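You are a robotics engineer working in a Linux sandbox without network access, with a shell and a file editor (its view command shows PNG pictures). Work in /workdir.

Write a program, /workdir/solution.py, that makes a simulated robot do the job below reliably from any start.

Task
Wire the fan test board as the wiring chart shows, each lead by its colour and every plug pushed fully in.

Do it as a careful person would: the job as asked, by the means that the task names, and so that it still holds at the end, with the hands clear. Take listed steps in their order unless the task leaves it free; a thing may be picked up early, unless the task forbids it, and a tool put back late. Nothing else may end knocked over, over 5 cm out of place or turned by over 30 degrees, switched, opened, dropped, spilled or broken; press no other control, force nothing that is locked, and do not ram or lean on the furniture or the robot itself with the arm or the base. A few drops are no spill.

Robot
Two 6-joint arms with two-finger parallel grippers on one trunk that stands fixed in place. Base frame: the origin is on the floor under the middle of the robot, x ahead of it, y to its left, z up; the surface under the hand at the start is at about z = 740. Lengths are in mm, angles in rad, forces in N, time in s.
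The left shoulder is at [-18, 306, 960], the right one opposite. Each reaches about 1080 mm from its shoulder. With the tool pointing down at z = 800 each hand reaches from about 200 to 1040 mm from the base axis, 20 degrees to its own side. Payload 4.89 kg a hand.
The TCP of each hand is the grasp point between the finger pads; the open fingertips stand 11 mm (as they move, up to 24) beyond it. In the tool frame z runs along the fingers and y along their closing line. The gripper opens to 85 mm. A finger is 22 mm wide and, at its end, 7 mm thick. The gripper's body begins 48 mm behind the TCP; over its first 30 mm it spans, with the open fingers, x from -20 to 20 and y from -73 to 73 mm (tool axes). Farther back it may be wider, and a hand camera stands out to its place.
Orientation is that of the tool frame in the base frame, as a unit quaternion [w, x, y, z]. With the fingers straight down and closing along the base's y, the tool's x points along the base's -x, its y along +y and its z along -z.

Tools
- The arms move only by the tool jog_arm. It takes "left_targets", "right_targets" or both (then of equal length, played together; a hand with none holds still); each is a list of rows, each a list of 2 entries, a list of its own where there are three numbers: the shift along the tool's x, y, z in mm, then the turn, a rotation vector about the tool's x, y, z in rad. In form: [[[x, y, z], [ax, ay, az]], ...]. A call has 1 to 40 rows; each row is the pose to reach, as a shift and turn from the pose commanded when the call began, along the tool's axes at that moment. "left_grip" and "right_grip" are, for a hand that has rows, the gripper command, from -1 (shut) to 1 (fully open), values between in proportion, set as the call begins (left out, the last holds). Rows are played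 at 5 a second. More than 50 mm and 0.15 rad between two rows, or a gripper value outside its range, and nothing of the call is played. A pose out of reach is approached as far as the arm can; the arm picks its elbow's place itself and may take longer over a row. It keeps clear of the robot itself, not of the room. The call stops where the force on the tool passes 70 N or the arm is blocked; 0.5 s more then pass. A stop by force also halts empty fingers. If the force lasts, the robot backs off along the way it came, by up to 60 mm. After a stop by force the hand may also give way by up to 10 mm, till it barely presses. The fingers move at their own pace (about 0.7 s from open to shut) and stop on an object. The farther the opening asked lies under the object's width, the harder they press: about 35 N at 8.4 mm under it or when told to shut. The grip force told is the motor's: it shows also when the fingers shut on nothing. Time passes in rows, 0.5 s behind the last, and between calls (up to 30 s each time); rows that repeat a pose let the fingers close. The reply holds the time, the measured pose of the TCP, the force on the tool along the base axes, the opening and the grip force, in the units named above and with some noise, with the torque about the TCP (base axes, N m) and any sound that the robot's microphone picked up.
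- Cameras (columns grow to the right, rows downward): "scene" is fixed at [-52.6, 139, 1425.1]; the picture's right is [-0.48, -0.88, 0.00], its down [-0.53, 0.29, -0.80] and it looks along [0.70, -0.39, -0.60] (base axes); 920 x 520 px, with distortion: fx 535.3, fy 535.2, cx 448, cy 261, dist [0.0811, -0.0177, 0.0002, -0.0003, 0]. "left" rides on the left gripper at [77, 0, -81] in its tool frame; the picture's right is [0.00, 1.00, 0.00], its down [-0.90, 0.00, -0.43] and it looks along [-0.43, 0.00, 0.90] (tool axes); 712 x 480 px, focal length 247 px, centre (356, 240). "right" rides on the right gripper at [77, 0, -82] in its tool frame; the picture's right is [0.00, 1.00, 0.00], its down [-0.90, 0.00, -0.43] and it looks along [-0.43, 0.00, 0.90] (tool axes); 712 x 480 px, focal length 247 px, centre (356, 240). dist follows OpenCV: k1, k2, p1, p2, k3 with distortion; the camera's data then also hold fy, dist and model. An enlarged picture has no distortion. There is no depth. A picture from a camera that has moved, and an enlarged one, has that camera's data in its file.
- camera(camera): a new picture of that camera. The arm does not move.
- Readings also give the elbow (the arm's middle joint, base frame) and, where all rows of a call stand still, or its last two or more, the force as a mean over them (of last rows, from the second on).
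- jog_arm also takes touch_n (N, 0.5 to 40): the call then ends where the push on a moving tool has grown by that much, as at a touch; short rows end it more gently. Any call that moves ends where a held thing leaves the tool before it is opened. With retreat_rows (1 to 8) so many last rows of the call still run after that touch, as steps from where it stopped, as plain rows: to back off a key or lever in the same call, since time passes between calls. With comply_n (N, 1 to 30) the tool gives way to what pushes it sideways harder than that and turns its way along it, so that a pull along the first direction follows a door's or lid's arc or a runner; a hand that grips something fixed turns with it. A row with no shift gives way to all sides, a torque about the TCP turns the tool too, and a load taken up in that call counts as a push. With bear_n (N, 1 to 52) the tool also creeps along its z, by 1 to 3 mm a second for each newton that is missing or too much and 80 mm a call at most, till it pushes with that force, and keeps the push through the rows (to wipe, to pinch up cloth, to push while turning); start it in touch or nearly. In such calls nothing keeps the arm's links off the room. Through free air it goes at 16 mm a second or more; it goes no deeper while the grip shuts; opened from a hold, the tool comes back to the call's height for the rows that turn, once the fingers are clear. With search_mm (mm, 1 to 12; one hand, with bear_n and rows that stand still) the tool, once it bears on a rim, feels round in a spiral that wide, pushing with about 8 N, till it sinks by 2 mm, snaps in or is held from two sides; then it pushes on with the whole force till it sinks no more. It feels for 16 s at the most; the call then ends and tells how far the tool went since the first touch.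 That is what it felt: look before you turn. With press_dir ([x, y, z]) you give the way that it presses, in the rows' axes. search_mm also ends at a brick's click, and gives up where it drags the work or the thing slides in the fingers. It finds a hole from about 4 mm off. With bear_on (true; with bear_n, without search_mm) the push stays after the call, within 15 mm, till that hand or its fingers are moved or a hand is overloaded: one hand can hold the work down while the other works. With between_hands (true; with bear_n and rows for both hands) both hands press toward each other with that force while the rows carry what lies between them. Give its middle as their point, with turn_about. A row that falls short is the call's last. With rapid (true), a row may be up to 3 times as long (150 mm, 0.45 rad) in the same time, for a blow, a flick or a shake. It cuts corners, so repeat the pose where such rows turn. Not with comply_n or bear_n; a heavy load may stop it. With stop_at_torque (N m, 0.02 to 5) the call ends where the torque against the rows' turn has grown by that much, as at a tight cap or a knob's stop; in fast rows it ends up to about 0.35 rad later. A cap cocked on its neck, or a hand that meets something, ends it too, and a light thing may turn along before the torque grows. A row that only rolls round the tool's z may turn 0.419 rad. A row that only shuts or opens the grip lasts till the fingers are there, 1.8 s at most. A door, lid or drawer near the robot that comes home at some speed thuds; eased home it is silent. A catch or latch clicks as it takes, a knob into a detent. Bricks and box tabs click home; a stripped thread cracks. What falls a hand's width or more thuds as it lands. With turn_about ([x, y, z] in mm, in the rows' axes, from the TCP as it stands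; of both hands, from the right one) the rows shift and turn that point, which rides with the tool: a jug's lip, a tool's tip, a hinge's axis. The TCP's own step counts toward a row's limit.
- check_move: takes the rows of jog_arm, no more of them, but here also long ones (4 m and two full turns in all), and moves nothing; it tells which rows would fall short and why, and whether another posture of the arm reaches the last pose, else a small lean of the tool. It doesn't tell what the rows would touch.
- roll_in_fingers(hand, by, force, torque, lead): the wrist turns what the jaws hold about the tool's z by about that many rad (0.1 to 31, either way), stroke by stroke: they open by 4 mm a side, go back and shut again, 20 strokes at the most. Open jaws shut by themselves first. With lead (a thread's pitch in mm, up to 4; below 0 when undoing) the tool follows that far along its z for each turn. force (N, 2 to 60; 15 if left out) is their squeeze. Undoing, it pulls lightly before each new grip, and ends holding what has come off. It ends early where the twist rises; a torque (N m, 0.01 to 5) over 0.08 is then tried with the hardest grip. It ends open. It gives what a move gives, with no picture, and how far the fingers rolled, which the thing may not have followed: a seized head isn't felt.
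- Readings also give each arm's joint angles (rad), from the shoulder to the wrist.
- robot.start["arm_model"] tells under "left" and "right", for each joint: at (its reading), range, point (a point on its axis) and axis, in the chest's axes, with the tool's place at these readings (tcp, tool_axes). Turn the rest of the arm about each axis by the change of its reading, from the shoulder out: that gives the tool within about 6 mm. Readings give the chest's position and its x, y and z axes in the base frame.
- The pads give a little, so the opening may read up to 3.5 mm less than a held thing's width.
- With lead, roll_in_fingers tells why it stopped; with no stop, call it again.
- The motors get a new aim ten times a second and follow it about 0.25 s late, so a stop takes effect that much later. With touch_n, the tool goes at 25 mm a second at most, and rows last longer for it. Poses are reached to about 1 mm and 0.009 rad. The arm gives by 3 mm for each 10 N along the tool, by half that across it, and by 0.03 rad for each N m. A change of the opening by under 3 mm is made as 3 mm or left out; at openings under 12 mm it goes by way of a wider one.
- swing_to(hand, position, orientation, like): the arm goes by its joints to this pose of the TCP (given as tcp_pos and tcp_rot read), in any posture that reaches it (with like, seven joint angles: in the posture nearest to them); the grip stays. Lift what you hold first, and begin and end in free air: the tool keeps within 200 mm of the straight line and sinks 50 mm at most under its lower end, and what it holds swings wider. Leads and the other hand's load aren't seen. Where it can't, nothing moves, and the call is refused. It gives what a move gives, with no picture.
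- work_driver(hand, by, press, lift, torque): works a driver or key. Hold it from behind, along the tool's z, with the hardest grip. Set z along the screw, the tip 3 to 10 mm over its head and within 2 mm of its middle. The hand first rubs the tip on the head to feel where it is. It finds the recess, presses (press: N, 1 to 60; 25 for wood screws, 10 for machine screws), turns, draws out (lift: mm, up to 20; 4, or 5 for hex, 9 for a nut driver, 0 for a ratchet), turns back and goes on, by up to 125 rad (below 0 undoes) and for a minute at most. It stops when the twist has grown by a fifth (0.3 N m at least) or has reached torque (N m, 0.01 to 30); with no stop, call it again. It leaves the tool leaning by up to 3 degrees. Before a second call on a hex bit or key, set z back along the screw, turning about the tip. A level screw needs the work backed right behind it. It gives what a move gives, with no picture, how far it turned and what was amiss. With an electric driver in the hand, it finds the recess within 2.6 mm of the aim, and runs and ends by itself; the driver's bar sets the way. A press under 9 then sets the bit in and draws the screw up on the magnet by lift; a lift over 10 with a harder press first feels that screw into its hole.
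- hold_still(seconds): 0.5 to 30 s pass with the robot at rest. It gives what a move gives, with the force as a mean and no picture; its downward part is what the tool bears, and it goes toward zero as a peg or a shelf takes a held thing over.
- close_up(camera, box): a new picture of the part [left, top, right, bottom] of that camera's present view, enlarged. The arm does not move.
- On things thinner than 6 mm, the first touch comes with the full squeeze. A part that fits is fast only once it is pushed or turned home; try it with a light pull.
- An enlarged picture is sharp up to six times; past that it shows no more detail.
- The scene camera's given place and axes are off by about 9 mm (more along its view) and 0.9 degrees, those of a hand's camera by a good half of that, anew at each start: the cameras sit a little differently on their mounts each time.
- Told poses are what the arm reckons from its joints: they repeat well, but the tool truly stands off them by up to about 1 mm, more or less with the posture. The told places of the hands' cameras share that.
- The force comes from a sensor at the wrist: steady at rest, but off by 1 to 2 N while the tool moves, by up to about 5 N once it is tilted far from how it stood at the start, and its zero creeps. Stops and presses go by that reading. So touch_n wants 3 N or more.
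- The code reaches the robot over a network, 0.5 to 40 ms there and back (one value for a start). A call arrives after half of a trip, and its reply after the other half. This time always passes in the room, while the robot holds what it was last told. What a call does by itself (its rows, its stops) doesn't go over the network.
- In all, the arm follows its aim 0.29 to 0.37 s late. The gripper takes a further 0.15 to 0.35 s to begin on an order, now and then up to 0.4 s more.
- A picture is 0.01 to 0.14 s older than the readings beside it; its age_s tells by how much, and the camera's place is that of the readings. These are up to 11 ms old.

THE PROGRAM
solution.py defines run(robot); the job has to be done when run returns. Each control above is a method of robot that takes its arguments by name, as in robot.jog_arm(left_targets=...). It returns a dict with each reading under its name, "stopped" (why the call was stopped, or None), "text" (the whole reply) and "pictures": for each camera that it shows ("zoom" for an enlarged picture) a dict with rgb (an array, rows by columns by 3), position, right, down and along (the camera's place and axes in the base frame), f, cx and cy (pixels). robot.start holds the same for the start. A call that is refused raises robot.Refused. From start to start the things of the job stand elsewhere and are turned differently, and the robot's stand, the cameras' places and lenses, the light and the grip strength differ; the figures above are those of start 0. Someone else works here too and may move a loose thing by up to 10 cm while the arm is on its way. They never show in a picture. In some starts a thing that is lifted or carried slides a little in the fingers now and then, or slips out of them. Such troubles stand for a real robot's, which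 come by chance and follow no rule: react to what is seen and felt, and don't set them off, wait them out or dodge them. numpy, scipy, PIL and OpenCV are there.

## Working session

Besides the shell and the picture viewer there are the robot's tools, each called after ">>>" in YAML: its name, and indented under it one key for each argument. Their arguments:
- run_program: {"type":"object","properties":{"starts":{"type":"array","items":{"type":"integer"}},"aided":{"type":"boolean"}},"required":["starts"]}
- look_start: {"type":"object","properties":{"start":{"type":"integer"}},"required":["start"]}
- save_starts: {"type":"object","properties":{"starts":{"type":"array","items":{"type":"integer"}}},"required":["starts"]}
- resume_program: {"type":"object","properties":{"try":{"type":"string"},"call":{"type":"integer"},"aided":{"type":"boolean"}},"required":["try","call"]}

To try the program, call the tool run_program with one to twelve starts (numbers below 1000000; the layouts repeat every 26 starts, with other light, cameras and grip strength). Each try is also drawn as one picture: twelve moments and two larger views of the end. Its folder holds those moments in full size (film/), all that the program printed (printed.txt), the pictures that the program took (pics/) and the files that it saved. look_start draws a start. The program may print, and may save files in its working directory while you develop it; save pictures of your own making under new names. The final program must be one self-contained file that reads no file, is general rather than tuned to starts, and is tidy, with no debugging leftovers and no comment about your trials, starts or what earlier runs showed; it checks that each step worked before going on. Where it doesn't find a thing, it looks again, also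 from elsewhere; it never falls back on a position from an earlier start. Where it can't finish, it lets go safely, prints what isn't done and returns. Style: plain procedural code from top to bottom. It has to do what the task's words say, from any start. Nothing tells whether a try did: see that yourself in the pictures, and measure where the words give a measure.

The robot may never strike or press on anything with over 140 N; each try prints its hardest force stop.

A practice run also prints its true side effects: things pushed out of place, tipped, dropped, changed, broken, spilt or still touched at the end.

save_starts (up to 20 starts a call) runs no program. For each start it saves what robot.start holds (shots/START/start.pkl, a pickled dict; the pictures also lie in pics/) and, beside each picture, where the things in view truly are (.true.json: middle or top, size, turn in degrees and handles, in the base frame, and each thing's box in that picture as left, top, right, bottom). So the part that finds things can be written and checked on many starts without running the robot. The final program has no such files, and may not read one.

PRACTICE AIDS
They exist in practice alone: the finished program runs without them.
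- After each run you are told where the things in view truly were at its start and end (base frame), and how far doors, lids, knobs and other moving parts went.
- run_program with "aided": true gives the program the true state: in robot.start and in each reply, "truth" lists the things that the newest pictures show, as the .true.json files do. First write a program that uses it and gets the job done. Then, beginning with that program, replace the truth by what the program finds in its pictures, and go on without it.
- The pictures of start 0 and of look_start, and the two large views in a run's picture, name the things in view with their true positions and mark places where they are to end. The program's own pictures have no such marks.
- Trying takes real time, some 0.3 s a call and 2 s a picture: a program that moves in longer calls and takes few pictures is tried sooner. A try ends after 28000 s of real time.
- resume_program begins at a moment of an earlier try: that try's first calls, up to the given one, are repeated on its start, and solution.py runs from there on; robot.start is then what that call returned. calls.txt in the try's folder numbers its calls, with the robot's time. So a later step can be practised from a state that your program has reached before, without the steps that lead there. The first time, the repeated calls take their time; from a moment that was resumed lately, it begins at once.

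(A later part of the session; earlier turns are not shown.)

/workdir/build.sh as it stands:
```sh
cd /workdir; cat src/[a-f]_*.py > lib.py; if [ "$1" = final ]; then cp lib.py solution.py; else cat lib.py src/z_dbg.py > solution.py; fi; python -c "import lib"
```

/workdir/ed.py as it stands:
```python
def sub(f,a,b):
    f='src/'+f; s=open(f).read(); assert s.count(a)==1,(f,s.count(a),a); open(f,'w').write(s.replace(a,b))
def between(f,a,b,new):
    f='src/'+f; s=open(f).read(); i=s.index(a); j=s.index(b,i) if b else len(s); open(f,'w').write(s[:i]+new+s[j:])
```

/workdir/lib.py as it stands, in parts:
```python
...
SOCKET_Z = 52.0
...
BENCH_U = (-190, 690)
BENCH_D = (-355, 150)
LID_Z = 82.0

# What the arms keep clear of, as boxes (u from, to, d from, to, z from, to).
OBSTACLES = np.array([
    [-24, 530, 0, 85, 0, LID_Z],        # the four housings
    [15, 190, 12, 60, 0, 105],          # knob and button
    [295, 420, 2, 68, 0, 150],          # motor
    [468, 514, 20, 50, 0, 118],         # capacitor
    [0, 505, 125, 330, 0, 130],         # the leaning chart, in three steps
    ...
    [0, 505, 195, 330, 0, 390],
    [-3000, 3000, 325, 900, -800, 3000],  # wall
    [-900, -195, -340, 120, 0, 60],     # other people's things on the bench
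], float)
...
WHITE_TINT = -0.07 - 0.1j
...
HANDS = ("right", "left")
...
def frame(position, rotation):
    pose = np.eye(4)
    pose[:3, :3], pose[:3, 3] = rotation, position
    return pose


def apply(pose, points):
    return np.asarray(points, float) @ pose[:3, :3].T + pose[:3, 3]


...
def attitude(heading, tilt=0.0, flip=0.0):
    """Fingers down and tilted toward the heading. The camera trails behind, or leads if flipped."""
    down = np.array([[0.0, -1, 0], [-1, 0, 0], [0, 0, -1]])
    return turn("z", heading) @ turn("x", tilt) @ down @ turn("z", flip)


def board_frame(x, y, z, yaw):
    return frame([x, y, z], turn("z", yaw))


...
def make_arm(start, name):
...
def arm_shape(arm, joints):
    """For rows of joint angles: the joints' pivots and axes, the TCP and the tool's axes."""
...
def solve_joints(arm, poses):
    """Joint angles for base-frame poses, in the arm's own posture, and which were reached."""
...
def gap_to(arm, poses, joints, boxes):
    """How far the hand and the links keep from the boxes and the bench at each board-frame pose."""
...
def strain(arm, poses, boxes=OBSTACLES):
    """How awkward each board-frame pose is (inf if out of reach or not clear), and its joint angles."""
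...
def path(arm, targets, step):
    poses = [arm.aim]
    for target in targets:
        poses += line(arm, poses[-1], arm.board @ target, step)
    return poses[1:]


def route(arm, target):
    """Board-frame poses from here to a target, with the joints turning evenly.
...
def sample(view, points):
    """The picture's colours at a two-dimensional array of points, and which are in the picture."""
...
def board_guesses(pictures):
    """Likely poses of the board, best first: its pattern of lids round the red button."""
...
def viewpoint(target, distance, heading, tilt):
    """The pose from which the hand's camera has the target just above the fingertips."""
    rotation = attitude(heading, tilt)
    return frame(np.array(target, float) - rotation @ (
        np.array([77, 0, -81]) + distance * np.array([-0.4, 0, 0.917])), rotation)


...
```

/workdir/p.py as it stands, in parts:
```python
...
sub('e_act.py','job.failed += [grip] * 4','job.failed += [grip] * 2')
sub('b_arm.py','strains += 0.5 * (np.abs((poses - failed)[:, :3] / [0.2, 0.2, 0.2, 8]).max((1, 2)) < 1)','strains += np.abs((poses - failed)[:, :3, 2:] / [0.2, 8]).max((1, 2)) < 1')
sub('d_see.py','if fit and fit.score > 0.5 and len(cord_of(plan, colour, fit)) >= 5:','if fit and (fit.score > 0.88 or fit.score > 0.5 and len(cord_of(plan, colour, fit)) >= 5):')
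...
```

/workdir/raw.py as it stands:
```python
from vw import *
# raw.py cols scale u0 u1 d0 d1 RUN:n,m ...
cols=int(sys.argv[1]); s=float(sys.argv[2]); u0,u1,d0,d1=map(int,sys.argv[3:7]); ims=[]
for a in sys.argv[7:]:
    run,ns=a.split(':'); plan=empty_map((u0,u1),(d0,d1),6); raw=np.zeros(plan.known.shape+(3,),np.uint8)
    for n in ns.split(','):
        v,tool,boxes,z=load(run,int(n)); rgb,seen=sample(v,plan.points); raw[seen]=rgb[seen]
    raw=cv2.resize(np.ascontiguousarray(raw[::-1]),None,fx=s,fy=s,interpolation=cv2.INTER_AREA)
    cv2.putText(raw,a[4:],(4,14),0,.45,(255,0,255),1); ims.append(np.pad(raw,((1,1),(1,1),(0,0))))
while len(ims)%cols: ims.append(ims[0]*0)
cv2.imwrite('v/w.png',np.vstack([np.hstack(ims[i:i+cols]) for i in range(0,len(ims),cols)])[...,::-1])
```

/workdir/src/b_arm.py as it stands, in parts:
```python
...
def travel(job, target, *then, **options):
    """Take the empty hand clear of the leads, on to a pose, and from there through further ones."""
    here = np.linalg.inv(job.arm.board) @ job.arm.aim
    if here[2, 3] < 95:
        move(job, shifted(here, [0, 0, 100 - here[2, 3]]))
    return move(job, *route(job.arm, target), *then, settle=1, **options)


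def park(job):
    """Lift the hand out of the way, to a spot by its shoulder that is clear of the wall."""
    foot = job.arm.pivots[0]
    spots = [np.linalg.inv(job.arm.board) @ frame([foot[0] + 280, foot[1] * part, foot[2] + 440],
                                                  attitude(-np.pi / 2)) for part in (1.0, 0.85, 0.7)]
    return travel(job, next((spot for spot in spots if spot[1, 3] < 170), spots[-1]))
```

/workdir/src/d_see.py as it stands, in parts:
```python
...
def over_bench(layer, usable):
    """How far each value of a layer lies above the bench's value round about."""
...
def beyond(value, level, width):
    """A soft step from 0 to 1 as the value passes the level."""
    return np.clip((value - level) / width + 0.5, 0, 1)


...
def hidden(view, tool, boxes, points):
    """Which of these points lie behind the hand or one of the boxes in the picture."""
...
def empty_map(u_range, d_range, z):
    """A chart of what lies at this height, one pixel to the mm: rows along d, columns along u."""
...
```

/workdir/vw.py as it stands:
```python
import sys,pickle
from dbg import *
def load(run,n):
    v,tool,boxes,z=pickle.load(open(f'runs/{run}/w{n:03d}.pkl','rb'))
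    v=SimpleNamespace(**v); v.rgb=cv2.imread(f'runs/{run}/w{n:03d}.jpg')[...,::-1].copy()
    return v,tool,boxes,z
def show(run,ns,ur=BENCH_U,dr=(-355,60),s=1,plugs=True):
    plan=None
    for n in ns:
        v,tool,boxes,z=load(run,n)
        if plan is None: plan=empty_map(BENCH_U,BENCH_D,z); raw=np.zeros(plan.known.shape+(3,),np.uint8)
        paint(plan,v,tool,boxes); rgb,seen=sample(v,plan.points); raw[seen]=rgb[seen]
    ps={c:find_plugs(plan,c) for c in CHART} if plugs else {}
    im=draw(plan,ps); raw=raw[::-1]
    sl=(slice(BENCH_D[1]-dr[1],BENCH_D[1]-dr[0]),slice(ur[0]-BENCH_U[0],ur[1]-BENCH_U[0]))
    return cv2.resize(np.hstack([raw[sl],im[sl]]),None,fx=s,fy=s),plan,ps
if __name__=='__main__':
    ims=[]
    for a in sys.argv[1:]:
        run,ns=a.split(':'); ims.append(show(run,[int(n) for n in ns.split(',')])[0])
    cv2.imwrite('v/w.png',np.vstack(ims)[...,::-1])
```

```bash
cd /workdir && ls shots | tr '\n' ' '; cat dbg.py | head -30; python - <<'E'
import pickle
b=pickle.load(open('boards.pkl','rb')); print(type(b), list(b)[:50] if hasattr(b,'__iter__') else b)
s=pickle.load(open('shots/58/start.pkl','rb')); print({k:v for k,v in s.items() if k not in('pictures','text','arm_model')}); print(s['arm_model']['right'])
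E
```

```text
0 1 10 100 101 102 103 104 105 106 107 108 109 11 110 111 112 113 114 115 116 117 118 119 12 13 14 15 16 17 18 19 2 20 21 22 23 24 25 3 4 5 58 6 7 8 9 import numpy as np,cv2
from lib import *
PAL={'red':(255,40,40),'brown':(150,90,40),'yellow':(255,230,0),'green':(0,200,60),'blue':(40,90,255),'purple':(190,60,230),'white':(255,255,255)}
def draw(plan,plugs={},cords=[]):
    im=np.zeros(plan.known.shape+(3,),np.float32)+plan.known[...,None]*45
    for n,m in plan.masks.items(): im=im*(1-m[...,None])+m[...,None]*np.array(PAL[n])
    im=np.ascontiguousarray(im.astype(np.uint8))
    for c in cords:
        for at,h in c: cv2.circle(im,tuple(np.round(at-plan.corner).astype(int).tolist()),1,(0,0,0),-1)
    for n,ps in plugs.items():
        for p in ps:
            a=p.at-plan.corner; cv2.line(im,tuple(np.round(a).astype(int).tolist()),tuple(np.round(a+30*forward(p.heading)[:2]).astype(int).tolist()),(0,255,255),1)
    im=np.ascontiguousarray(im[::-1])
    for n,ps in plugs.items():
        for p in ps:
            a=p.at-plan.corner; cv2.putText(im,f'{n[0]}{p.score:.2f}',(int(a[0])-15,im.shape[0]-int(a[1])-32),0,.35,(0,255,255))
    return im
<class 'dict'> [0, 1, 2, 3, 4, 5, 6, 7, 8, 9, 10, 11, 12, 13, 14, 15, 16, 17, 18, 19, 20, 21, 22, 23, 24, 25]
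{'stopped': None, 'time_s': 0.0, 'left_tcp_pos': [396.6, 511.5, 1094.2], 'left_tcp_rot': [0.002, 0.001, 1.0, 0.002], 'left_contact_force': [0.0, 0.0, 0.0], 'left_torque': [0.0, 0.0, 0.0], 'left_opening': 85.1, 'left_grip_force': 0.0, 'left_joint angles': [-0.658, -0.414, 0.0, 2.018, 1.607, 1.571, -0.66], 'left_elbow': [-71.0, 310.1, 1349.1], 'right_tcp_pos': [472.3, 42.5, 1122.0], 'right_tcp_rot': [0.0, -0.001, 1.0, 0.0], 'right_contact_force': [0.0, 0.0, 0.0], 'right_torque': [0.0, 0.0, 0.0], 'right_opening': 85.1, 'right_grip_force': 0.1, 'right_joint angles': [0.625, 0.269, 0.0, 1.318, 1.587, 1.571, 0.623], 'right_elbow': [147.2, -347.9, 1370.0], 'chest position': [0.2, -0.0, 959.9], 'chest axes': [[1.0, 0.0004, 0.0], [-0.0004, 1.0, 0.0], [0.0, 0.0, 1.0]]}
{'at': [0.62483, 0.26843, 0.0, 1.3172, 1.58633, 1.57115, 0.62396], 'range': [[-2.96706, 2.96706], [-1.65806, 1.95477], [0.0, 0.0], [0.03491, 2.86234], [-1.15192, 4.76475], [-2.96706, 2.96706], [-3.05433, 3.05433]], 'point': [[60.0, -420.0, 0.0], [-20.7, -308.1, 0.0], [-20.7, -308.1, 0.0], [147.4, -348.4, 409.8], [465.2, -119.1, 403.9], [391.0, -16.1, 403.9], [472.1, 42.4, 304.0]], 'axis': [[0.0, 0.0, 1.0], [-0.585, 0.811, 0.0], [0.0, 0.0, 0.0], [-0.585, 0.811, 0.0], [0.585, -0.811, 0.0], [-0.811, -0.585, -0.0005], [0.0006, 0.0001, -1.0]], 'slides': [False, False, False, False, False, False, False], 'tcp': [472.2, 42.4, 161.9], 'tool_axes': [[-1.0, -0.0009, -0.0006], [-0.0009, 1.0, 0.0001], [0.0006, 0.0001, -1.0]]}
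```

```bash
cd /workdir && cat > tp.py <<'E'
import pickle,sys
from lib import *
B=pickle.load(open('boards.pkl','rb'))
print(type(B[6]),B[6] if not hasattr(B[6],'shape') else np.round(B[6],2))
s=pickle.load(open('shots/58/start.pkl','rb'))
g=board_guesses(list(s['pictures'].values()))
for x in g[:3]: print(np.round(x[:3,3]),np.degrees(np.arctan2(x[1,0],x[0,0])))
arm=make_arm(s,'right'); arm.board=g[0]
foot=arm.pivots[0]
spots=[np.linalg.inv(arm.board)@frame([foot[0]+280,foot[1]*p,foot[2]+440],attitude(-np.pi/2)) for p in (1,.85,.7)]
print([np.round(x[:3,3]).tolist() for x in spots])
t=next((x for x in spots if x[1,3]<170),spots[-1])
r=route(arm,t); j,ok=solve_joints(arm,arm.board@np.array(r)); piv=arm_shape(arm,j)[0]
true=board_frame(926.3,537,740,np.radians(-135))
for k in range(len(r)): print(k+1,np.round(r[k][:3,3]),np.round(j[k],2),'elbow',np.round(piv[k,2]),'wrist',np.round(piv[k,3]),'d:',np.round(apply(np.linalg.inv(true),piv[k])[:,1]))
print(np.round(gap_to(arm,np.array(r),j,OBSTACLES)))
print(s['pictures']['scene']['position'])
E
python tp.py; sed -n 2,3p runs/024_start58/calls.txt
```

```text
<class 'numpy.ndarray'> [[-6.9000e-01  7.2000e-01  0.0000e+00  9.2739e+02]
 [-7.2000e-01 -6.9000e-01  0.0000e+00  5.4020e+02]
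 [ 0.0000e+00  0.0000e+00  1.0000e+00  7.4000e+02]
 [ 0.0000e+00  0.0000e+00  0.0000e+00  1.0000e+00]]
[934. 524. 740.] -133.00000000000003
[925. 536. 740.] -133.00000000000003
[927. 555. 740.] -134.0
[[1095.0, 210.0, 660.0], [1049.0, 167.0, 660.0], [1003.0, 124.0, 660.0]]
1 [681.  20. 404.] [0.57 0.23 1.3  1.54 1.57 0.57] elbow [ 140. -361. 1373.] wrist [ 469. -149. 1386.] d: [ 64. -71.  78. 162.  38.  59.]
2 [698.  50. 428.] [0.51 0.2  1.29 1.49 1.57 0.51] elbow [ 130. -373. 1377.] wrist [ 470. -181. 1410.] d: [ 64. -69.  80. 185.  63.  89.]
3 [719.  78. 451.] [0.46 0.16 1.27 1.43 1.57 0.45] elbow [ 118. -384. 1379.] wrist [ 467. -213. 1433.] d: [ 64. -66.  80. 205.  85. 118.]
4 [741. 103. 473.] [0.4  0.12 1.26 1.38 1.57 0.4 ] elbow [ 106. -393. 1382.] wrist [ 461. -244. 1455.] d: [ 64. -63.  78. 223. 106. 143.]
5 [766. 126. 495.] [0.34 0.09 1.24 1.33 1.57 0.34] elbow [  92. -401. 1383.] wrist [ 451. -275. 1478.] d: [ 64. -60.  74. 238. 124. 167.]
6 [794. 147. 518.] [0.28 0.05 1.23 1.27 1.57 0.27] elbow [  77. -408. 1384.] wrist [ 438. -306. 1500.] d: [ 64. -56.  68. 251. 140. 189.]
7 [825. 164. 539.] [0.21 0.   1.21 1.21 1.57 0.21] elbow [  61. -413. 1385.] wrist [ 420. -336. 1522.] d: [ 64. -51.  60. 259. 153. 207.]
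8 [857. 177. 561.] [ 0.14 -0.04  1.19  1.15  1.57  0.14] elbow [  43. -415. 1385.] wrist [ 398. -364. 1543.] d: [ 64. -46.  49. 264. 162. 222.]
9 [890. 187. 581.] [ 0.08 -0.08  1.18  1.1   1.57  0.08] elbow [  26. -416. 1384.] wrist [ 373. -389. 1563.] d: [ 64. -40.  37. 263. 167. 232.]
10 [926. 192. 601.] [ 0.01 -0.13  1.16  1.03  1.57  0.  ] elbow [   7. -413. 1382.] wrist [ 343. -411. 1583.] d: [ 64. -34.  22. 258. 168. 238.]
11 [963. 191. 620.] [-0.07 -0.17  1.14  0.96  1.57 -0.07] elbow [ -13. -408. 1378.] wrist [ 308. -430. 1602.] d: [ 64. -26.   4. 247. 164. 239.]
12 [999. 185. 638.] [-0.15 -0.22  1.12  0.89  1.57 -0.15] elbow [ -32. -399. 1374.] wrist [ 270. -444. 1620.] d: [ 64. -18. -16. 230. 154. 235.]
13 [1035.  173.  654.] [-0.23 -0.28  1.1   0.82  1.57 -0.23] elbow [ -51. -387. 1369.] wrist [ 228. -452. 1636.] d: [ 64.  -8. -38. 206. 139. 224.]
14 [1049.  167.  660.] [-0.26 -0.3   1.09  0.79  1.57 -0.26] elbow [ -58. -381. 1366.] wrist [ 210. -453. 1642.] d: [ 64.  -4. -47. 194. 131. 218.]
[138. 116.  96.  79.  65.  54.  46.  43.  45.  51.  64.  72.  84.  90.]
[1069.4 1866.3 1776.3]
2 4.5 s jog_arm
3 8.4 s jog_arm
```

```bash
cd /workdir && cat > tp2.py <<'E'
import pickle,sys,os
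from lib import *
B=pickle.load(open('boards.pkl','rb'))
G=pickle.load(open('guess.pkl','rb')) if os.path.exists('guess.pkl') else {}
def gap(arm,r,board):
    a=SimpleNamespace(**vars(arm)); base=arm.board@np.array(r); a.board=board
    j,ok=solve_joints(a,base); return gap_to(a,np.linalg.inv(board)@base,j,OBSTACLES).min() if ok.all() else -999
for n in sorted(map(int,os.listdir('shots'))):
    s=pickle.load(open(f'shots/{n}/start.pkl','rb'))
    if n not in G: G[n]=board_guesses(list(s['pictures'].values()))[0]
    true=B[n%26]; arms=[make_arm(s,h) for h in HANDS]
    for a in arms: a.board=G[n]
    middle=[viewpoint([u,0,SOCKET_Z],330,0,.35) for u in (100,254)]
    w,arm=sorted(arms,key=lambda a:np.minimum(strain(a,middle)[0],9).sum())
    foot=arm.pivots[0]; out=[]; old=None
    for p in (1,.85,.7,.55,.4):
        t=np.linalg.inv(arm.board)@frame([foot[0]+280,foot[1]*p,foot[2]+440],attitude(-np.pi/2))
        if old is None and (t[1,3]<170 or p==.7): old=p
        r=route(arm,t); out.append('%4.0f/%4.0f'%(gap(arm,r,G[n]),gap(arm,r,true)))
    print('%3d'%n,arm.name[0],'yaw%5.0f'%np.degrees(np.arctan2(true[1,0],true[0,0])),'foot d%5.0f'%apply(np.linalg.inv(true),foot)[1],'old',old,' '.join(out),flush=True)
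pickle.dump(G,open('guess.pkl','wb'))
E
python tp2.py
```

```text
  0 l yaw  180 foot d -763 old 1  411/ 411  412/ 412  414/ 414  414/ 414  412/ 412
  1 r yaw -135 foot d  -86 old 1   79/  79  109/ 109  138/ 138  149/ 149  157/ 157
  2 l yaw  180 foot d -691 old 1  405/ 405  410/ 410  414/ 414  418/ 418  420/ 420
  3 l yaw  180 foot d -796 old 1  465/ 465  468/ 468  473/ 473  477/ 477  482/ 482
  4 l yaw  180 foot d -796 old 1  409/ 409  411/ 411  412/ 412  412/ 412  410/ 410
  5 l yaw -179 foot d -760 old 1  445/ 445  449/ 449  454/ 454  459/ 459  463/ 463
  6 r yaw -134 foot d   43 old 0.7   12/  12   45/  45   43/  43   71/  71   96/  96
  7 l yaw  180 foot d -700 old 1  467/ 467  472/ 472  476/ 476  482/ 482  478/ 478
  8 l yaw -179 foot d -712 old 1  390/ 390  395/ 395  400/ 400  403/ 403  404/ 404
  9 l yaw  179 foot d -760 old 1  395/ 395  398/ 398  402/ 402  407/ 407  411/ 411
 10 l yaw  179 foot d -720 old 1  453/ 453  457/ 457  462/ 462  467/ 467  471/ 471
 11 l yaw  179 foot d -780 old 1  380/ 380  384/ 384  387/ 387  391/ 391  394/ 394
 12 l yaw -179 foot d -840 old 1  394/ 394  397/ 397  402/ 402  406/ 406  410/ 410
 13 l yaw  180 foot d -694 old 1  390/ 390  394/ 394  399/ 399  402/ 402  404/ 404
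 14 r yaw -136 foot d  -48 old 1   83/  83  112/ 112  141/ 141  170/ 170  197/ 197
 15 l yaw  179 foot d -652 old 1  415/ 415  417/ 417  417/ 417  416/ 416  412/ 412
 16 l yaw -177 foot d -777 old 1  451/ 451  454/ 454  459/ 459  464/ 464  468/ 468
 17 l yaw -179 foot d -825 old 1  400/ 400  404/ 404  409/ 409  414/ 414  417/ 417
 18 l yaw  179 foot d -778 old 1  443/ 443  447/ 447  452/ 452  456/ 456  460/ 460
 19 l yaw  179 foot d -735 old 1  376/ 376  380/ 380  384/ 384  389/ 389  391/ 391
 20 r yaw -134 foot d   39 old 0.7   17/  17   50/  50   49/  49   78/  78  106/ 106
 21 l yaw  179 foot d -717 old 1  386/ 386  390/ 390  394/ 394  398/ 398  400/ 400
 22 l yaw  179 foot d -751 old 1  458/ 458  461/ 461  466/ 466  470/ 470  475/ 475
 23 l yaw  179 foot d -727 old 1  425/ 425  427/ 427  428/ 428  428/ 428  426/ 426
 24 l yaw  180 foot d -703 old 1  389/ 389  394/ 394  398/ 398  401/ 401  401/ 401
 25 l yaw -179 foot d -703 old 1  406/ 406  410/ 410  414/ 414  417/ 417  418/ 418
 58 r yaw -134 foot d   43 old 0.85   40/   6   43/  10   73/  40  103/  70  130/  98
100 l yaw  179 foot d -751 old 1  407/ 407  411/ 411  416/ 416  420/ 420  424/ 424
101 l yaw  179 foot d -727 old 1  441/ 441  445/ 445  450/ 450  455/ 455  458/ 458
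102 l yaw  180 foot d -703 old 1  451/ 451  455/ 455  460/ 460  465/ 465  468/ 468
103 l yaw -179 foot d -703 old 1  395/ 395  399/ 399  404/ 404  407/ 407  409/ 409
104 l yaw  180 foot d -763 old 1  431/ 431  435/ 435  439/ 439  444/ 444  447/ 447
105 r yaw -135 foot d  -86 old 1  158/ 121  187/ 149  214/ 176  239/ 203  261/ 227
106 l yaw  180 foot d -691 old 1  447/ 447  452/ 452  455/ 457  453/ 461  447/ 458
107 l yaw  180 foot d -796 old 1  425/ 425  428/ 428  432/ 432  433/ 436  431/ 440
108 l yaw  180 foot d -796 old 1  461/ 461  465/ 465  469/ 469  474/ 474  478/ 478
109 l yaw -179 foot d -760 old 1  373/ 373  377/ 377  381/ 381  385/ 385  387/ 387
110 r yaw -134 foot d   43 old 0.7  -20/  12   25/  56   36/  66   42/  71   71/  99
111 l yaw  180 foot d -700 old 1  442/ 442  447/ 447  452/ 452  455/ 455  455/ 455
112 l yaw -179 foot d -712 old 1  444/ 448  446/ 452  446/ 455  445/ 453  440/ 449
113 l yaw  179 foot d -761 old 1  400/ 400  403/ 403  408/ 408  413/ 413  417/ 417
114 l yaw  179 foot d -720 old 1  427/ 422  431/ 425  432/ 426  432/ 426  431/ 425
115 l yaw  179 foot d -780 old 1  407/ 407  410/ 410  414/ 414  419/ 419  424/ 424
116 l yaw -179 foot d -840 old 1  363/ 363  366/ 366  371/ 371  375/ 375  378/ 378
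117 l yaw  180 foot d -694 old 1  406/ 406  410/ 410  415/ 415  418/ 418  419/ 419
118 r yaw -136 foot d  -48 old 1   70/  51   97/  79  120/ 105  129/ 127  137/ 135
119 l yaw  179 foot d -652 old 1  403/ 403  408/ 408  413/ 413  416/ 416  417/ 416
```

```bash
cd /workdir && cat > /tmp/p4.py <<'E'
from ed import *
between('b_arm.py','def park',None,'''def park(job):
    """Lift the hand out of the way, to a spot by its shoulder, keeping the arm well off the wall."""
    def toward_wall(spot):
        joints = solve_joints(arm, arm.board @ np.array(route(arm, spot)))[0]
        pivots = apply(np.linalg.inv(arm.board), arm_shape(arm, joints)[0])
        return max(pivots[:, 2:, 1].max(), WALL_D - 190)

    arm = job.arm
    x, y, z = arm.pivots[0]
    spots = [np.linalg.inv(arm.board) @ frame([x + 280, y * part, z + 440], attitude(-np.pi / 2))
             for part in (1.0, 0.8, 0.6, 0.4)]
    return travel(job, min(spots, key=toward_wall))


''')
sub('a_head.py','LID_Z = 82.0\n','LID_Z = 82.0\nWALL_D = 315.0\n')
sub('a_head.py','    [-3000, 3000, 325, 900, -800, 3000],  # wall\n','    [-3000, 3000, WALL_D, 900, -800, 3000],\n')
E
PYTHONPATH=. python /tmp/p4.py && sh build.sh && cat > tp3.py <<'E'
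import pickle,os,lib
from lib import *
B=pickle.load(open('boards.pkl','rb')); G=pickle.load(open('guess.pkl','rb'))
lib.travel=lambda job,t:t
for n in sorted(G):
    s=pickle.load(open(f'shots/{n}/start.pkl','rb')); true=B[n%26]; out=[]
    for h in HANDS:
        arm=make_arm(s,h); arm.board=G[n]; t=park(SimpleNamespace(arm=arm)); base=arm.board@np.array(route(arm,t)); y=base[-1][1,3]
        arm.board=true; j,ok=solve_joints(arm,base); out.append('%s y%4.0f gap%4.0f%s'%(h[0],y,gap_to(arm,np.linalg.inv(true)@base,j,OBSTACLES).min(),'' if ok.all() else ' NO'))
    if n<26 or n in(58,105,110,118,119): print(n,*out,end=' | ')
E
python tp3.py; python raw.py 3 1.15 -110 430 -310 20 024_start45:60,61 024_start45:63,64 024_start45:66,67 024_start45:69,70 024_start45:72,73 024_start45:75,76 024_start45:78,79 024_start45:81,82 024_start45:84,85
```

```text
0 r y-168 gap  54 l y 420 gap 411 | 1 r y-252 gap 146 l y 420 gap 416 | 2 r y-168 gap  25 l y 420 gap 405 | 3 r y-252 gap  98 l y 420 gap 465 | 4 r y-168 gap  83 l y 420 gap 409 | 5 r y-168 gap 124 l y 420 gap 445 | 6 r y-168 gap  86 l y 420 gap 409 | 7 r y-168 gap  66 l y 420 gap 467 | 8 r y-168 gap  26 l y 420 gap 390 | 9 r y-168 gap  94 l y 420 gap 395 | 10 r y-168 gap  85 l y 420 gap 453 | 11 r y-168 gap 107 l y 420 gap 380 | 12 r y-168 gap  78 l y 420 gap 394 | 13 r y-168 gap  84 l y 420 gap 390 | 14 r y-252 gap 150 l y 420 gap 421 | 15 r y-168 gap  39 l y 420 gap 415 | 16 r y-168 gap  54 l y 420 gap 451 | 17 r y-168 gap  57 l y 420 gap 400 | 18 r y-168 gap  31 l y 420 gap 443 | 19 r y-168 gap  93 l y 420 gap 376 | 20 r y-168 gap  96 l y 420 gap 407 | 21 r y-168 gap  53 l y 420 gap 386 | 22 r y-168 gap  92 l y 420 gap 458 | 23 r y-168 gap  61 l y 420 gap 425 | 24 r y-168 gap 100 l y 420 gap 389 | 25 r y-168 gap  64 l y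 420 gap 406 | 58 r y-168 gap  88 l y 420 gap 402 | 105 r y-420 gap 111 l y 420 gap 433 | 110 r y-168 gap  89 l y 420 gap 402 | 118 r y-252 gap 111 l y 420 gap 434 | 119 r y-168 gap  17 l y 420 gap 403 | 
```

View /workdir/v/w.png

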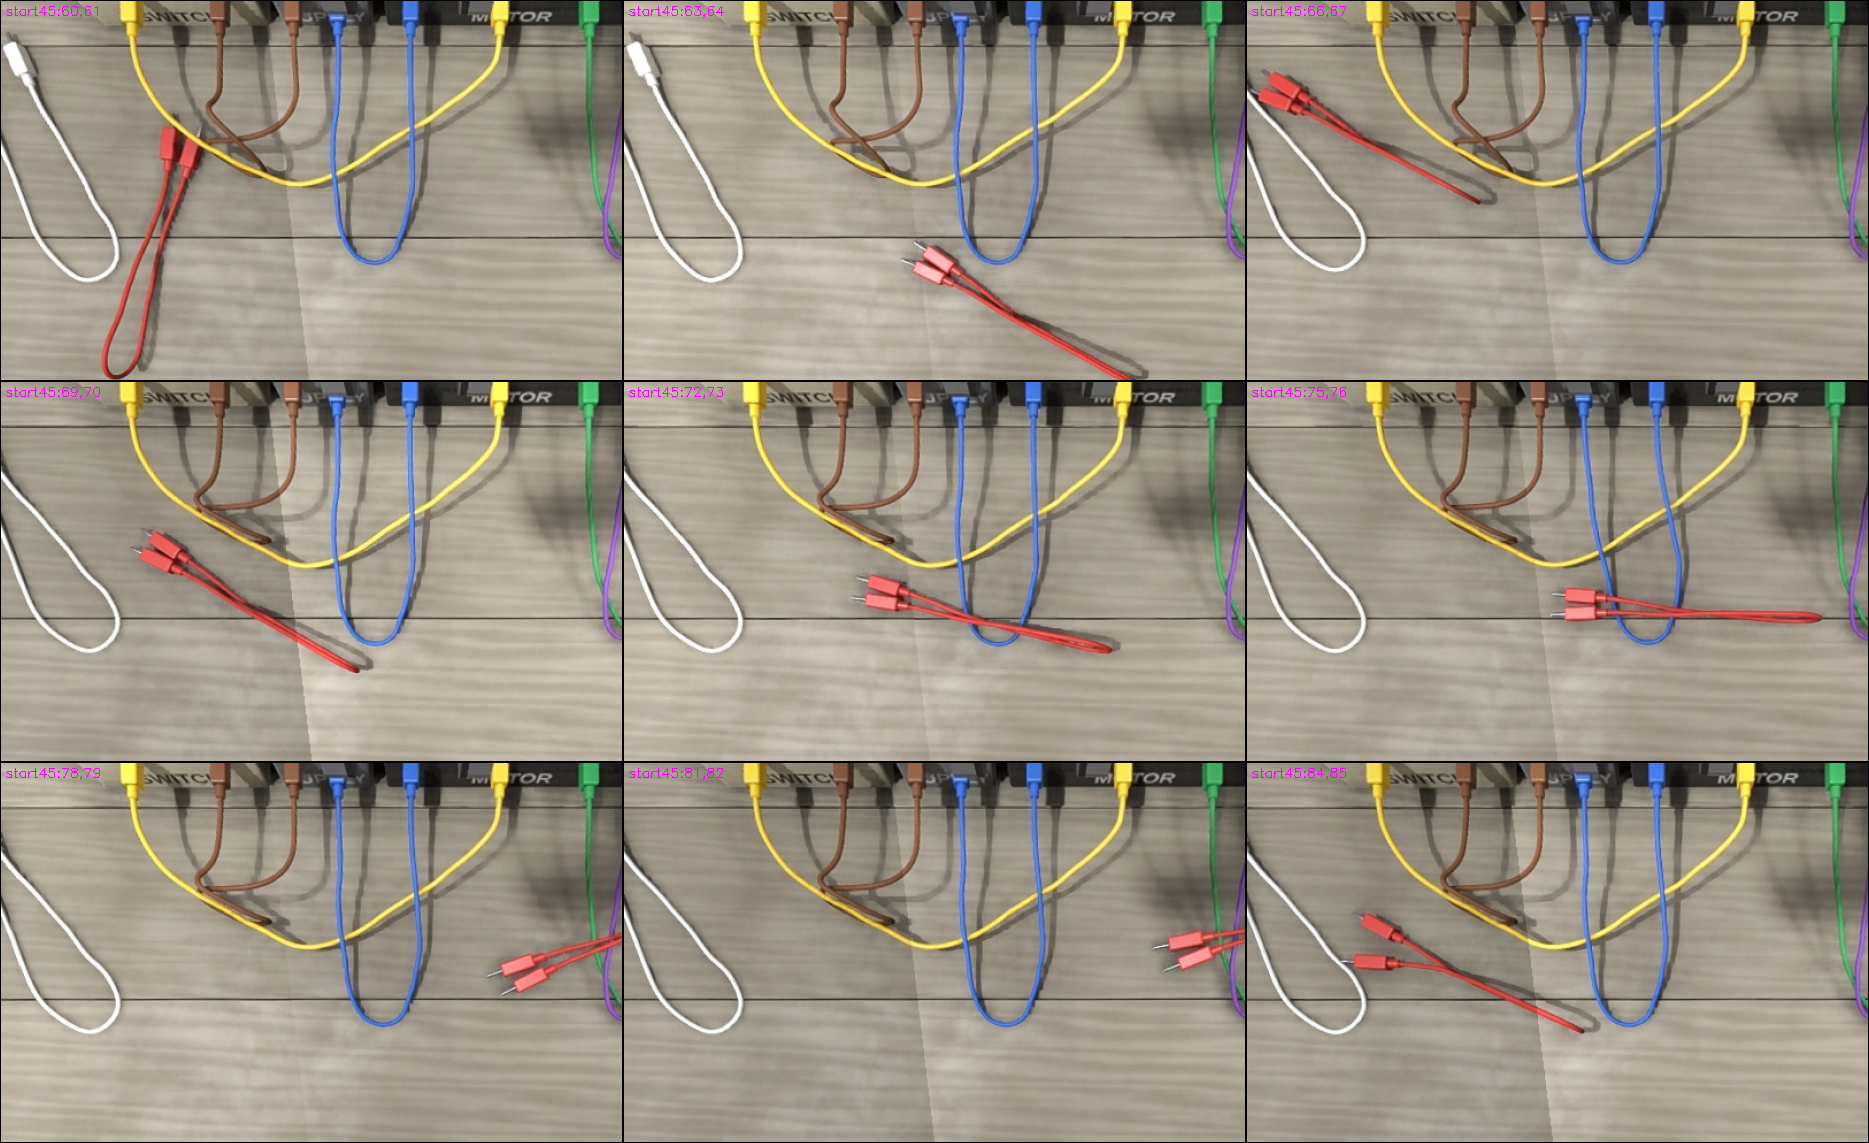

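```bash
cd /workdir && sed -n '/ 97.8 /,/ 287.3 /p' runs/024_start45/log.txt | grep -v " mv " | cut -c1-110 | head -48; cat > sm.py <<'E'
from vw import *
# sm.py scale u0 u1 d0 d1 cols RUN:n,m ...
s=float(sys.argv[1]); u0,u1,d0,d1,cols=map(int,sys.argv[2:7]); ims=[]
for a in sys.argv[7:]:
    run,ns=a.split(':'); im,plan,ps=show(run,[int(n) for n in ns.split(',')],(u0,u1),(d0,d1),s); im=np.ascontiguousarray(im)
    cv2.putText(im,ns,(4,14),0,.45,(255,0,255),1); ims.append(np.pad(im,((1,1),(1,1),(0,0))))
while len(ims)%cols: ims.append(ims[0]*0)
cv2.imwrite('v/w.png',np.vstack([np.hstack(ims[i:i+cols]) for i in range(0,len(ims),cols)])[...,::-1])
E
python sm.py 1.4 10 230 -300 -120 3 024_start45:7,8 024_start45:9 024_start45:16,17 024_start45:18 024_start45:23,24 024_start45:25
```

```text
  97.8    landed ['(75 -169 h72 s0.95)']
  97.8 survey c49 w8
  97.8 SEAT brown ['(75 -169 h72 s0.95)']
 104.0  closer [99.0, -177.0] w 9
 108.7 survey c57 w11
 108.7 SEAT brown ['(75 -168 h70 s0.94)']
 115.1  closer [98.0, -177.0] w 12
 119.8 survey c64 w14
 119.8 LAY brown ['(74 -168 h70 s0.95)']
 126.2  closer [96.0, -176.0] w 15
 126.2   lay drag [151.0, -194.0] to [110.0, -306.0] cost 3.25
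 153.5    landed []
 153.5 survey c80 w17
 158.3  closer [220.0, -287.0] w 18
 163.1  closer [102.0, -90.0] w 19
 166.8  closer [158.0, -90.0] w 20
 170.7 ROW w 21 [None]
 170.7 SEAT brown []
 170.7 LAY brown []
 174.0  closer [211.0, -286.0] w 22
 174.0   lay drag [212.0, -287.0] to [49.0, -169.0] cost 2.79
 209.5    landed ['(65 -226 h154 s0.78)']
 209.5 survey c109 w24
 209.5 SEAT brown ['(65 -226 h154 s0.78)']
 217.4  closer [76.0, -204.0] w 25
 223.9 survey c118 w27
 223.9 SEAT brown ['(65 -226 h154 s0.79)']
 231.8  closer [76.0, -204.0] w 28
 238.4 survey c125 w30
 238.4 LAY brown ['(65 -226 h155 s0.78)']
 246.0  closer [72.0, -209.0] w 31
 246.0   lay lift [86.0, -179.0] to [119.0, -198.0] cost 0.86
 281.1    landed []
 281.1 survey c142 w33
 287.3  closer [131.0, -163.0] w 34
```

View /workdir/v/w.png

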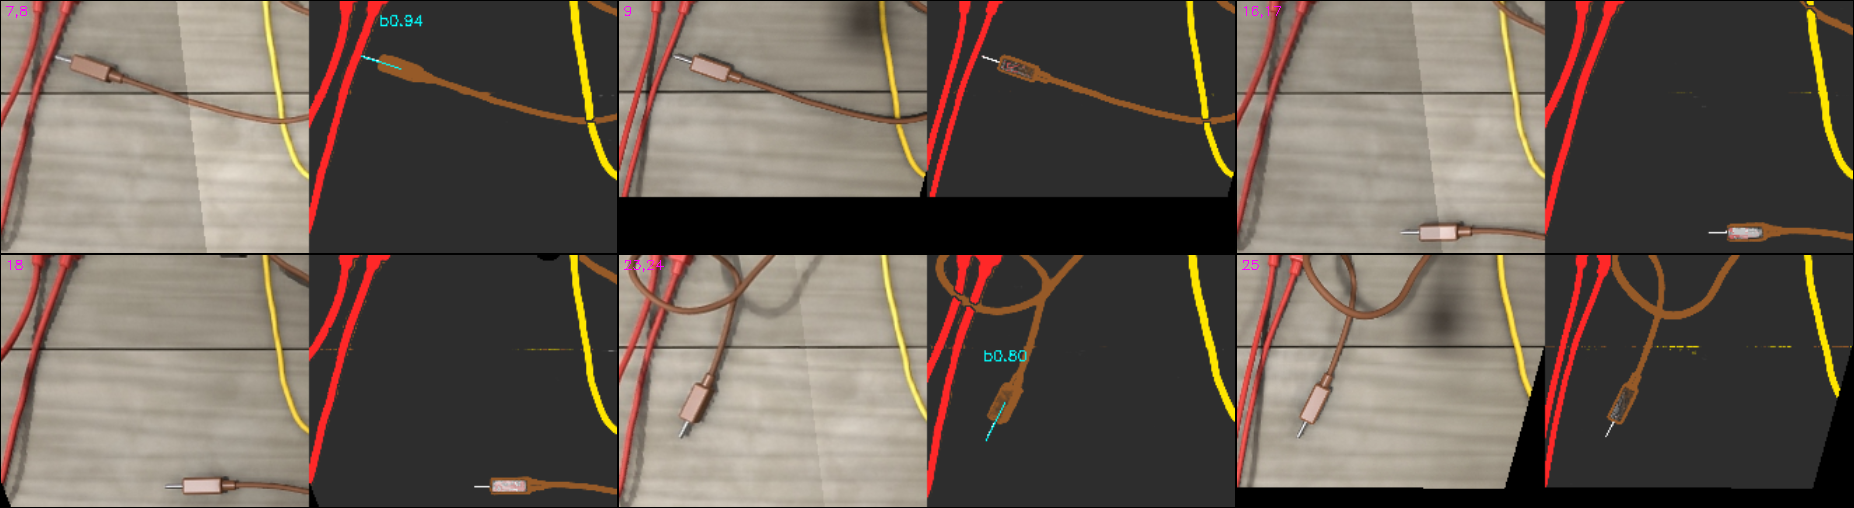

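```bash
cd /workdir && cat > t12.py <<'E'
from vw import *
for n,at in ((9,(75,-169)),(17,(153,-285)),(18,(153,-285)),(25,(65,-226)),(31,(65,-226))):
    v,tool,boxes,z=load('024_start45',n); plan=empty_map(BENCH_U,BENCH_D,6)
    rgb,seen=sample(v,plan.points); usable=seen&~hidden(v,tool,boxes,plan.points)
    cast=np.median(rgb[usable]/(rgb[usable].mean(-1,keepdims=True)+1),axis=0); light=np.log(rgb/cast+10); bare=usable&(np.ptp(light,axis=-1)<.25)
    tint=over_bench(light[...,0]-light[...,1],bare)+1j*over_bench(light[...,1]-light[...,2],bare)
    j,i=np.array(at)-plan.corner.astype(int); sl=np.s_[i-2:i+3,j-2:j+3]; t=tint[sl].mean()
    print(n,rgb[sl].mean((0,1)).round(),'tint',np.round(t,3),'hue',np.degrees(np.angle(t-WHITE_TINT)).round(),'fw',abs(t-WHITE_TINT).round(2),'bright',over_bench(light.mean(-1),bare)[sl].mean().round(2),over_bench(light.max(-1),bare)[sl].mean().round(2))
E
python t12.py; sed -n '/^def colour_masks/,/^def box_corners/p' src/d_see.py; cat ev.py; ls *.pkl v/*.pkl 2>/dev/null
```

```text
9 [193. 166. 156.] tint (0.095-0.023j) hue 25.0 fw 0.18 bright 0.17 0.22
17 [236. 216. 209.] tint (0.039-0.044j) hue 27.0 fw 0.12 bright 0.32 0.34
18 [218. 197. 192.] tint (0.046-0.056j) hue 21.0 fw 0.12 bright 0.31 0.33
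25 [212. 184. 176.] tint (0.088-0.026j) hue 25.0 fw 0.17 bright 0.13 0.16
31 [197. 170. 162.] tint (0.101-0.028j) hue 23.0 fw 0.19 bright 0.12 0.16
def colour_masks(rgb, usable):
    """How surely each pixel shows each lead's colour, judged against the bench's own colour."""
    cast = np.median(rgb[usable] / (rgb[usable].mean(-1, keepdims=True) + 1), axis=0)
    light = np.log(rgb / cast + 10)
    bare = usable & (np.ptp(light, axis=-1) < 0.25)
    bright = beyond(over_bench(light.mean(-1), bare), 0.13, 0.08)
    overexposed = beyond(rgb[..., :2].min(-1), 248, 6)
    washed_out = np.maximum(bright, overexposed)
    tint = (over_bench(light[..., 0] - light[..., 1], bare)
            + 1j * over_bench(light[..., 1] - light[..., 2], bare))
    from_white = tint - WHITE_TINT
    nearest = np.abs(wrap(np.angle(from_white)[..., None] - np.radians(list(HUES.values())))).argmin(-1)
    vivid = np.minimum(np.abs(tint), np.abs(from_white))
    chroma = np.ptp(rgb / cast, axis=-1)
    unblurred = beyond(chroma / (cv2.dilate(chroma, np.ones((7, 7))) + 1), 0.36, 0.15)
    glare = beyond(over_bench(light.max(-1), bare), 0.13, 0.08) * beyond(np.abs(from_white), 0.07, 0.04)
    disc = cv2.getStructuringElement(cv2.MORPH_ELLIPSE, (11, 11))
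    masks = {}
    for k, name in enumerate(HUES):
        plain = (nearest == k) * unblurred * beyond(vivid, 0.25 - 0.13 * washed_out * (name != "blue"), 0.1)
        beside = cv2.dilate(plain, disc)
        masks[name] = np.max([plain, (nearest == k) * glare * beside,
                              overexposed * cv2.erode(beside, disc)], 0)
    fringe = cv2.dilate(np.maximum(masks["red"], masks["yellow"]), np.ones((3, 3)))
    masks["brown"] = (nearest <= 1) * beyond(tint.real, 0.11, 0.06) * (1 - fringe)
    white = np.maximum(bright * beyond(-tint.imag, 0.04, 0.04), near_white(rgb, bare))
    masks["white"] = white * (1 - np.max(list(masks.values()), 0))
    return {name: (mask * usable).astype(np.float32) for name, mask in masks.items()}


def box_corners(box):
import sys,glob,re,pickle,importlib
from multiprocessing import Pool
from vw import *
import lib
COL={s:c for c in CHART for s in CHART[c]}
def cases():
    out=[]
    for f in sorted(glob.glob('runs/01[23]_start*/log.txt'))+sorted(glob.glob('runs/01[6-9]_start*/log.txt')):
        run=f.split('/')[1]; seen=None
        for l in open(f):
            m=re.search(r'survey (?:c\d+ w|w \d+ )(\d+)',l)
            if m and not (run=='012_start5' and float(l[:7])>760) and not (run=='012_start10' and float(l[:7])>575) and not (run=='012_start2' and 555<float(l[:7])<618): out.append((run,int(m[1])))
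    return out
def one(c):
    run,n=c; plan=empty_map(BENCH_U,BENCH_D,6)
    for k in (n-1,n):
        v,tool,boxes,z=load(run,k); paint(plan,v,tool,boxes)
    seated=[s for s in SOCKETS if any(abs(b[0]+6-SOCKETS[s])<.1 for b in boxes[len(OBSTACLES):])]
    r={}
    for col in CHART:
        want=sum(s not in seated for s in CHART[col])
        if want: r[col]=(want,[(*p.at,p.heading,p.score) for p in find_plugs(plan,col)])
    return c,r
if __name__=='__main__':
    cs=cases()[::int(sys.argv[2]) if len(sys.argv)>2 else 2]
    with Pool(2) as p: R=p.map(one,cs)
    pickle.dump(R,open(f'v/ev_{sys.argv[1]}.pkl','wb'))
    print(len(cs),'surveys')
    for col in CHART:
        rs=[(c,r[col]) for c,r in R if col in r]
        sc=np.array([p[3] for c,(w,ps) in rs for p in ps[:w]])
        miss=[f'{c[0][2:3]}_{c[0][9:]}:{c[1]}' for c,(w,ps) in rs if len(ps)<w]; extra=[f'{c[0][2:3]}_{c[0][9:]}:{c[1]}' for c,(w,ps) in rs if len(ps)>w]
        print(col,len(sc),'mean %.3f p10 %.2f'%(sc.mean(),np.percentile(sc,10)),'miss',len(miss),miss[:7],'extra',len(extra),extra[:4])
boards.pkl
guess.pkl
layouts.pkl
v/ev_a.pkl
v/ev_b.pkl
v/ev_base.pkl
v/ev_c.pkl
v/ev_g1.pkl
v/ev_tw.pkl
v/ev_w1.pkl
```

```bash
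cd /workdir && sed -i "s#sorted(glob.glob('runs/01\[23\]_start\*/log.txt'))+sorted(glob.glob('runs/01\[6-9\]_start\*/log.txt'))#sorted(glob.glob('runs/01[6-9]_start*/log.txt'))+sorted(glob.glob('runs/02[24]_start*/log.txt'))#; s#^    for col in CHART:\n        want#XX#" ev.py && sed -i "s/^    for col in CHART:$/    for col in COLS:/; s/^COL=/import os\nCOLS=os.environ.get('COLS',' '.join(CHART)).split()\nCOL=/" ev.py && time COLS="brown red white" python ev.py b0 2 && cat > /tmp/p5.py <<'E'
from ed import *
between('d_see.py','    fringe = cv2.dilate','    white = np.maximum','''    sheen = (nearest <= 1) * glare * (1 - beyond(vivid, 0.2, 0.06))
    fringe = cv2.dilate(np.maximum(masks["red"] * (1 - sheen), masks["yellow"]), np.ones((3, 3)))
    brown = (nearest <= 1) * beyond(tint.real, 0.11, 0.06) * (1 - fringe) * (1 - sheen)
    masks["brown"] = brown + sheen * cv2.dilate(brown, disc)
    masks["red"] *= 1 - masks["brown"]
''')
E
PYTHONPATH=. python /tmp/p5.py && sh build.sh && python sm.py 1.4 10 230 -300 -120 3 024_start45:7,8 024_start45:9 024_start45:16,17 024_start45:18 024_start45:23,24 024_start45:25 024_start45:63,64 024_start45:31 024_start45:72,73
```

```text
732 surveys
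brown 150 mean 0.906 p10 0.76 miss 28 ['6_9:12', '6_9:27', '6_9:40', '6_9:189', '6_9:213', '6_9:237', '6_9:261'] extra 0 []
red 568 mean 0.898 p10 0.80 miss 49 ['6_11:8', '6_11:14', '6_11:20', '6_11:26', '6_11:32', '6_11:39', '6_11:45'] extra 12 ['7_16:49', '7_16:55', '7_16:61', '7_16:73']
white 1225 mean 0.955 p10 0.92 miss 37 ['6_2:83', '6_2:93', '6_4:172', '8_18:23', '8_18:29', '9_24:49', '9_24:290'] extra 11 ['6_9:315', '7_9:47', '7_9:59', '8_18:54']
Still running in the background as job /tmp/bash_jobs.1000/75895b4ada3d (pid 9657).
real	9m13.863s
user	17m28.427s
sys	0m40.692s
```

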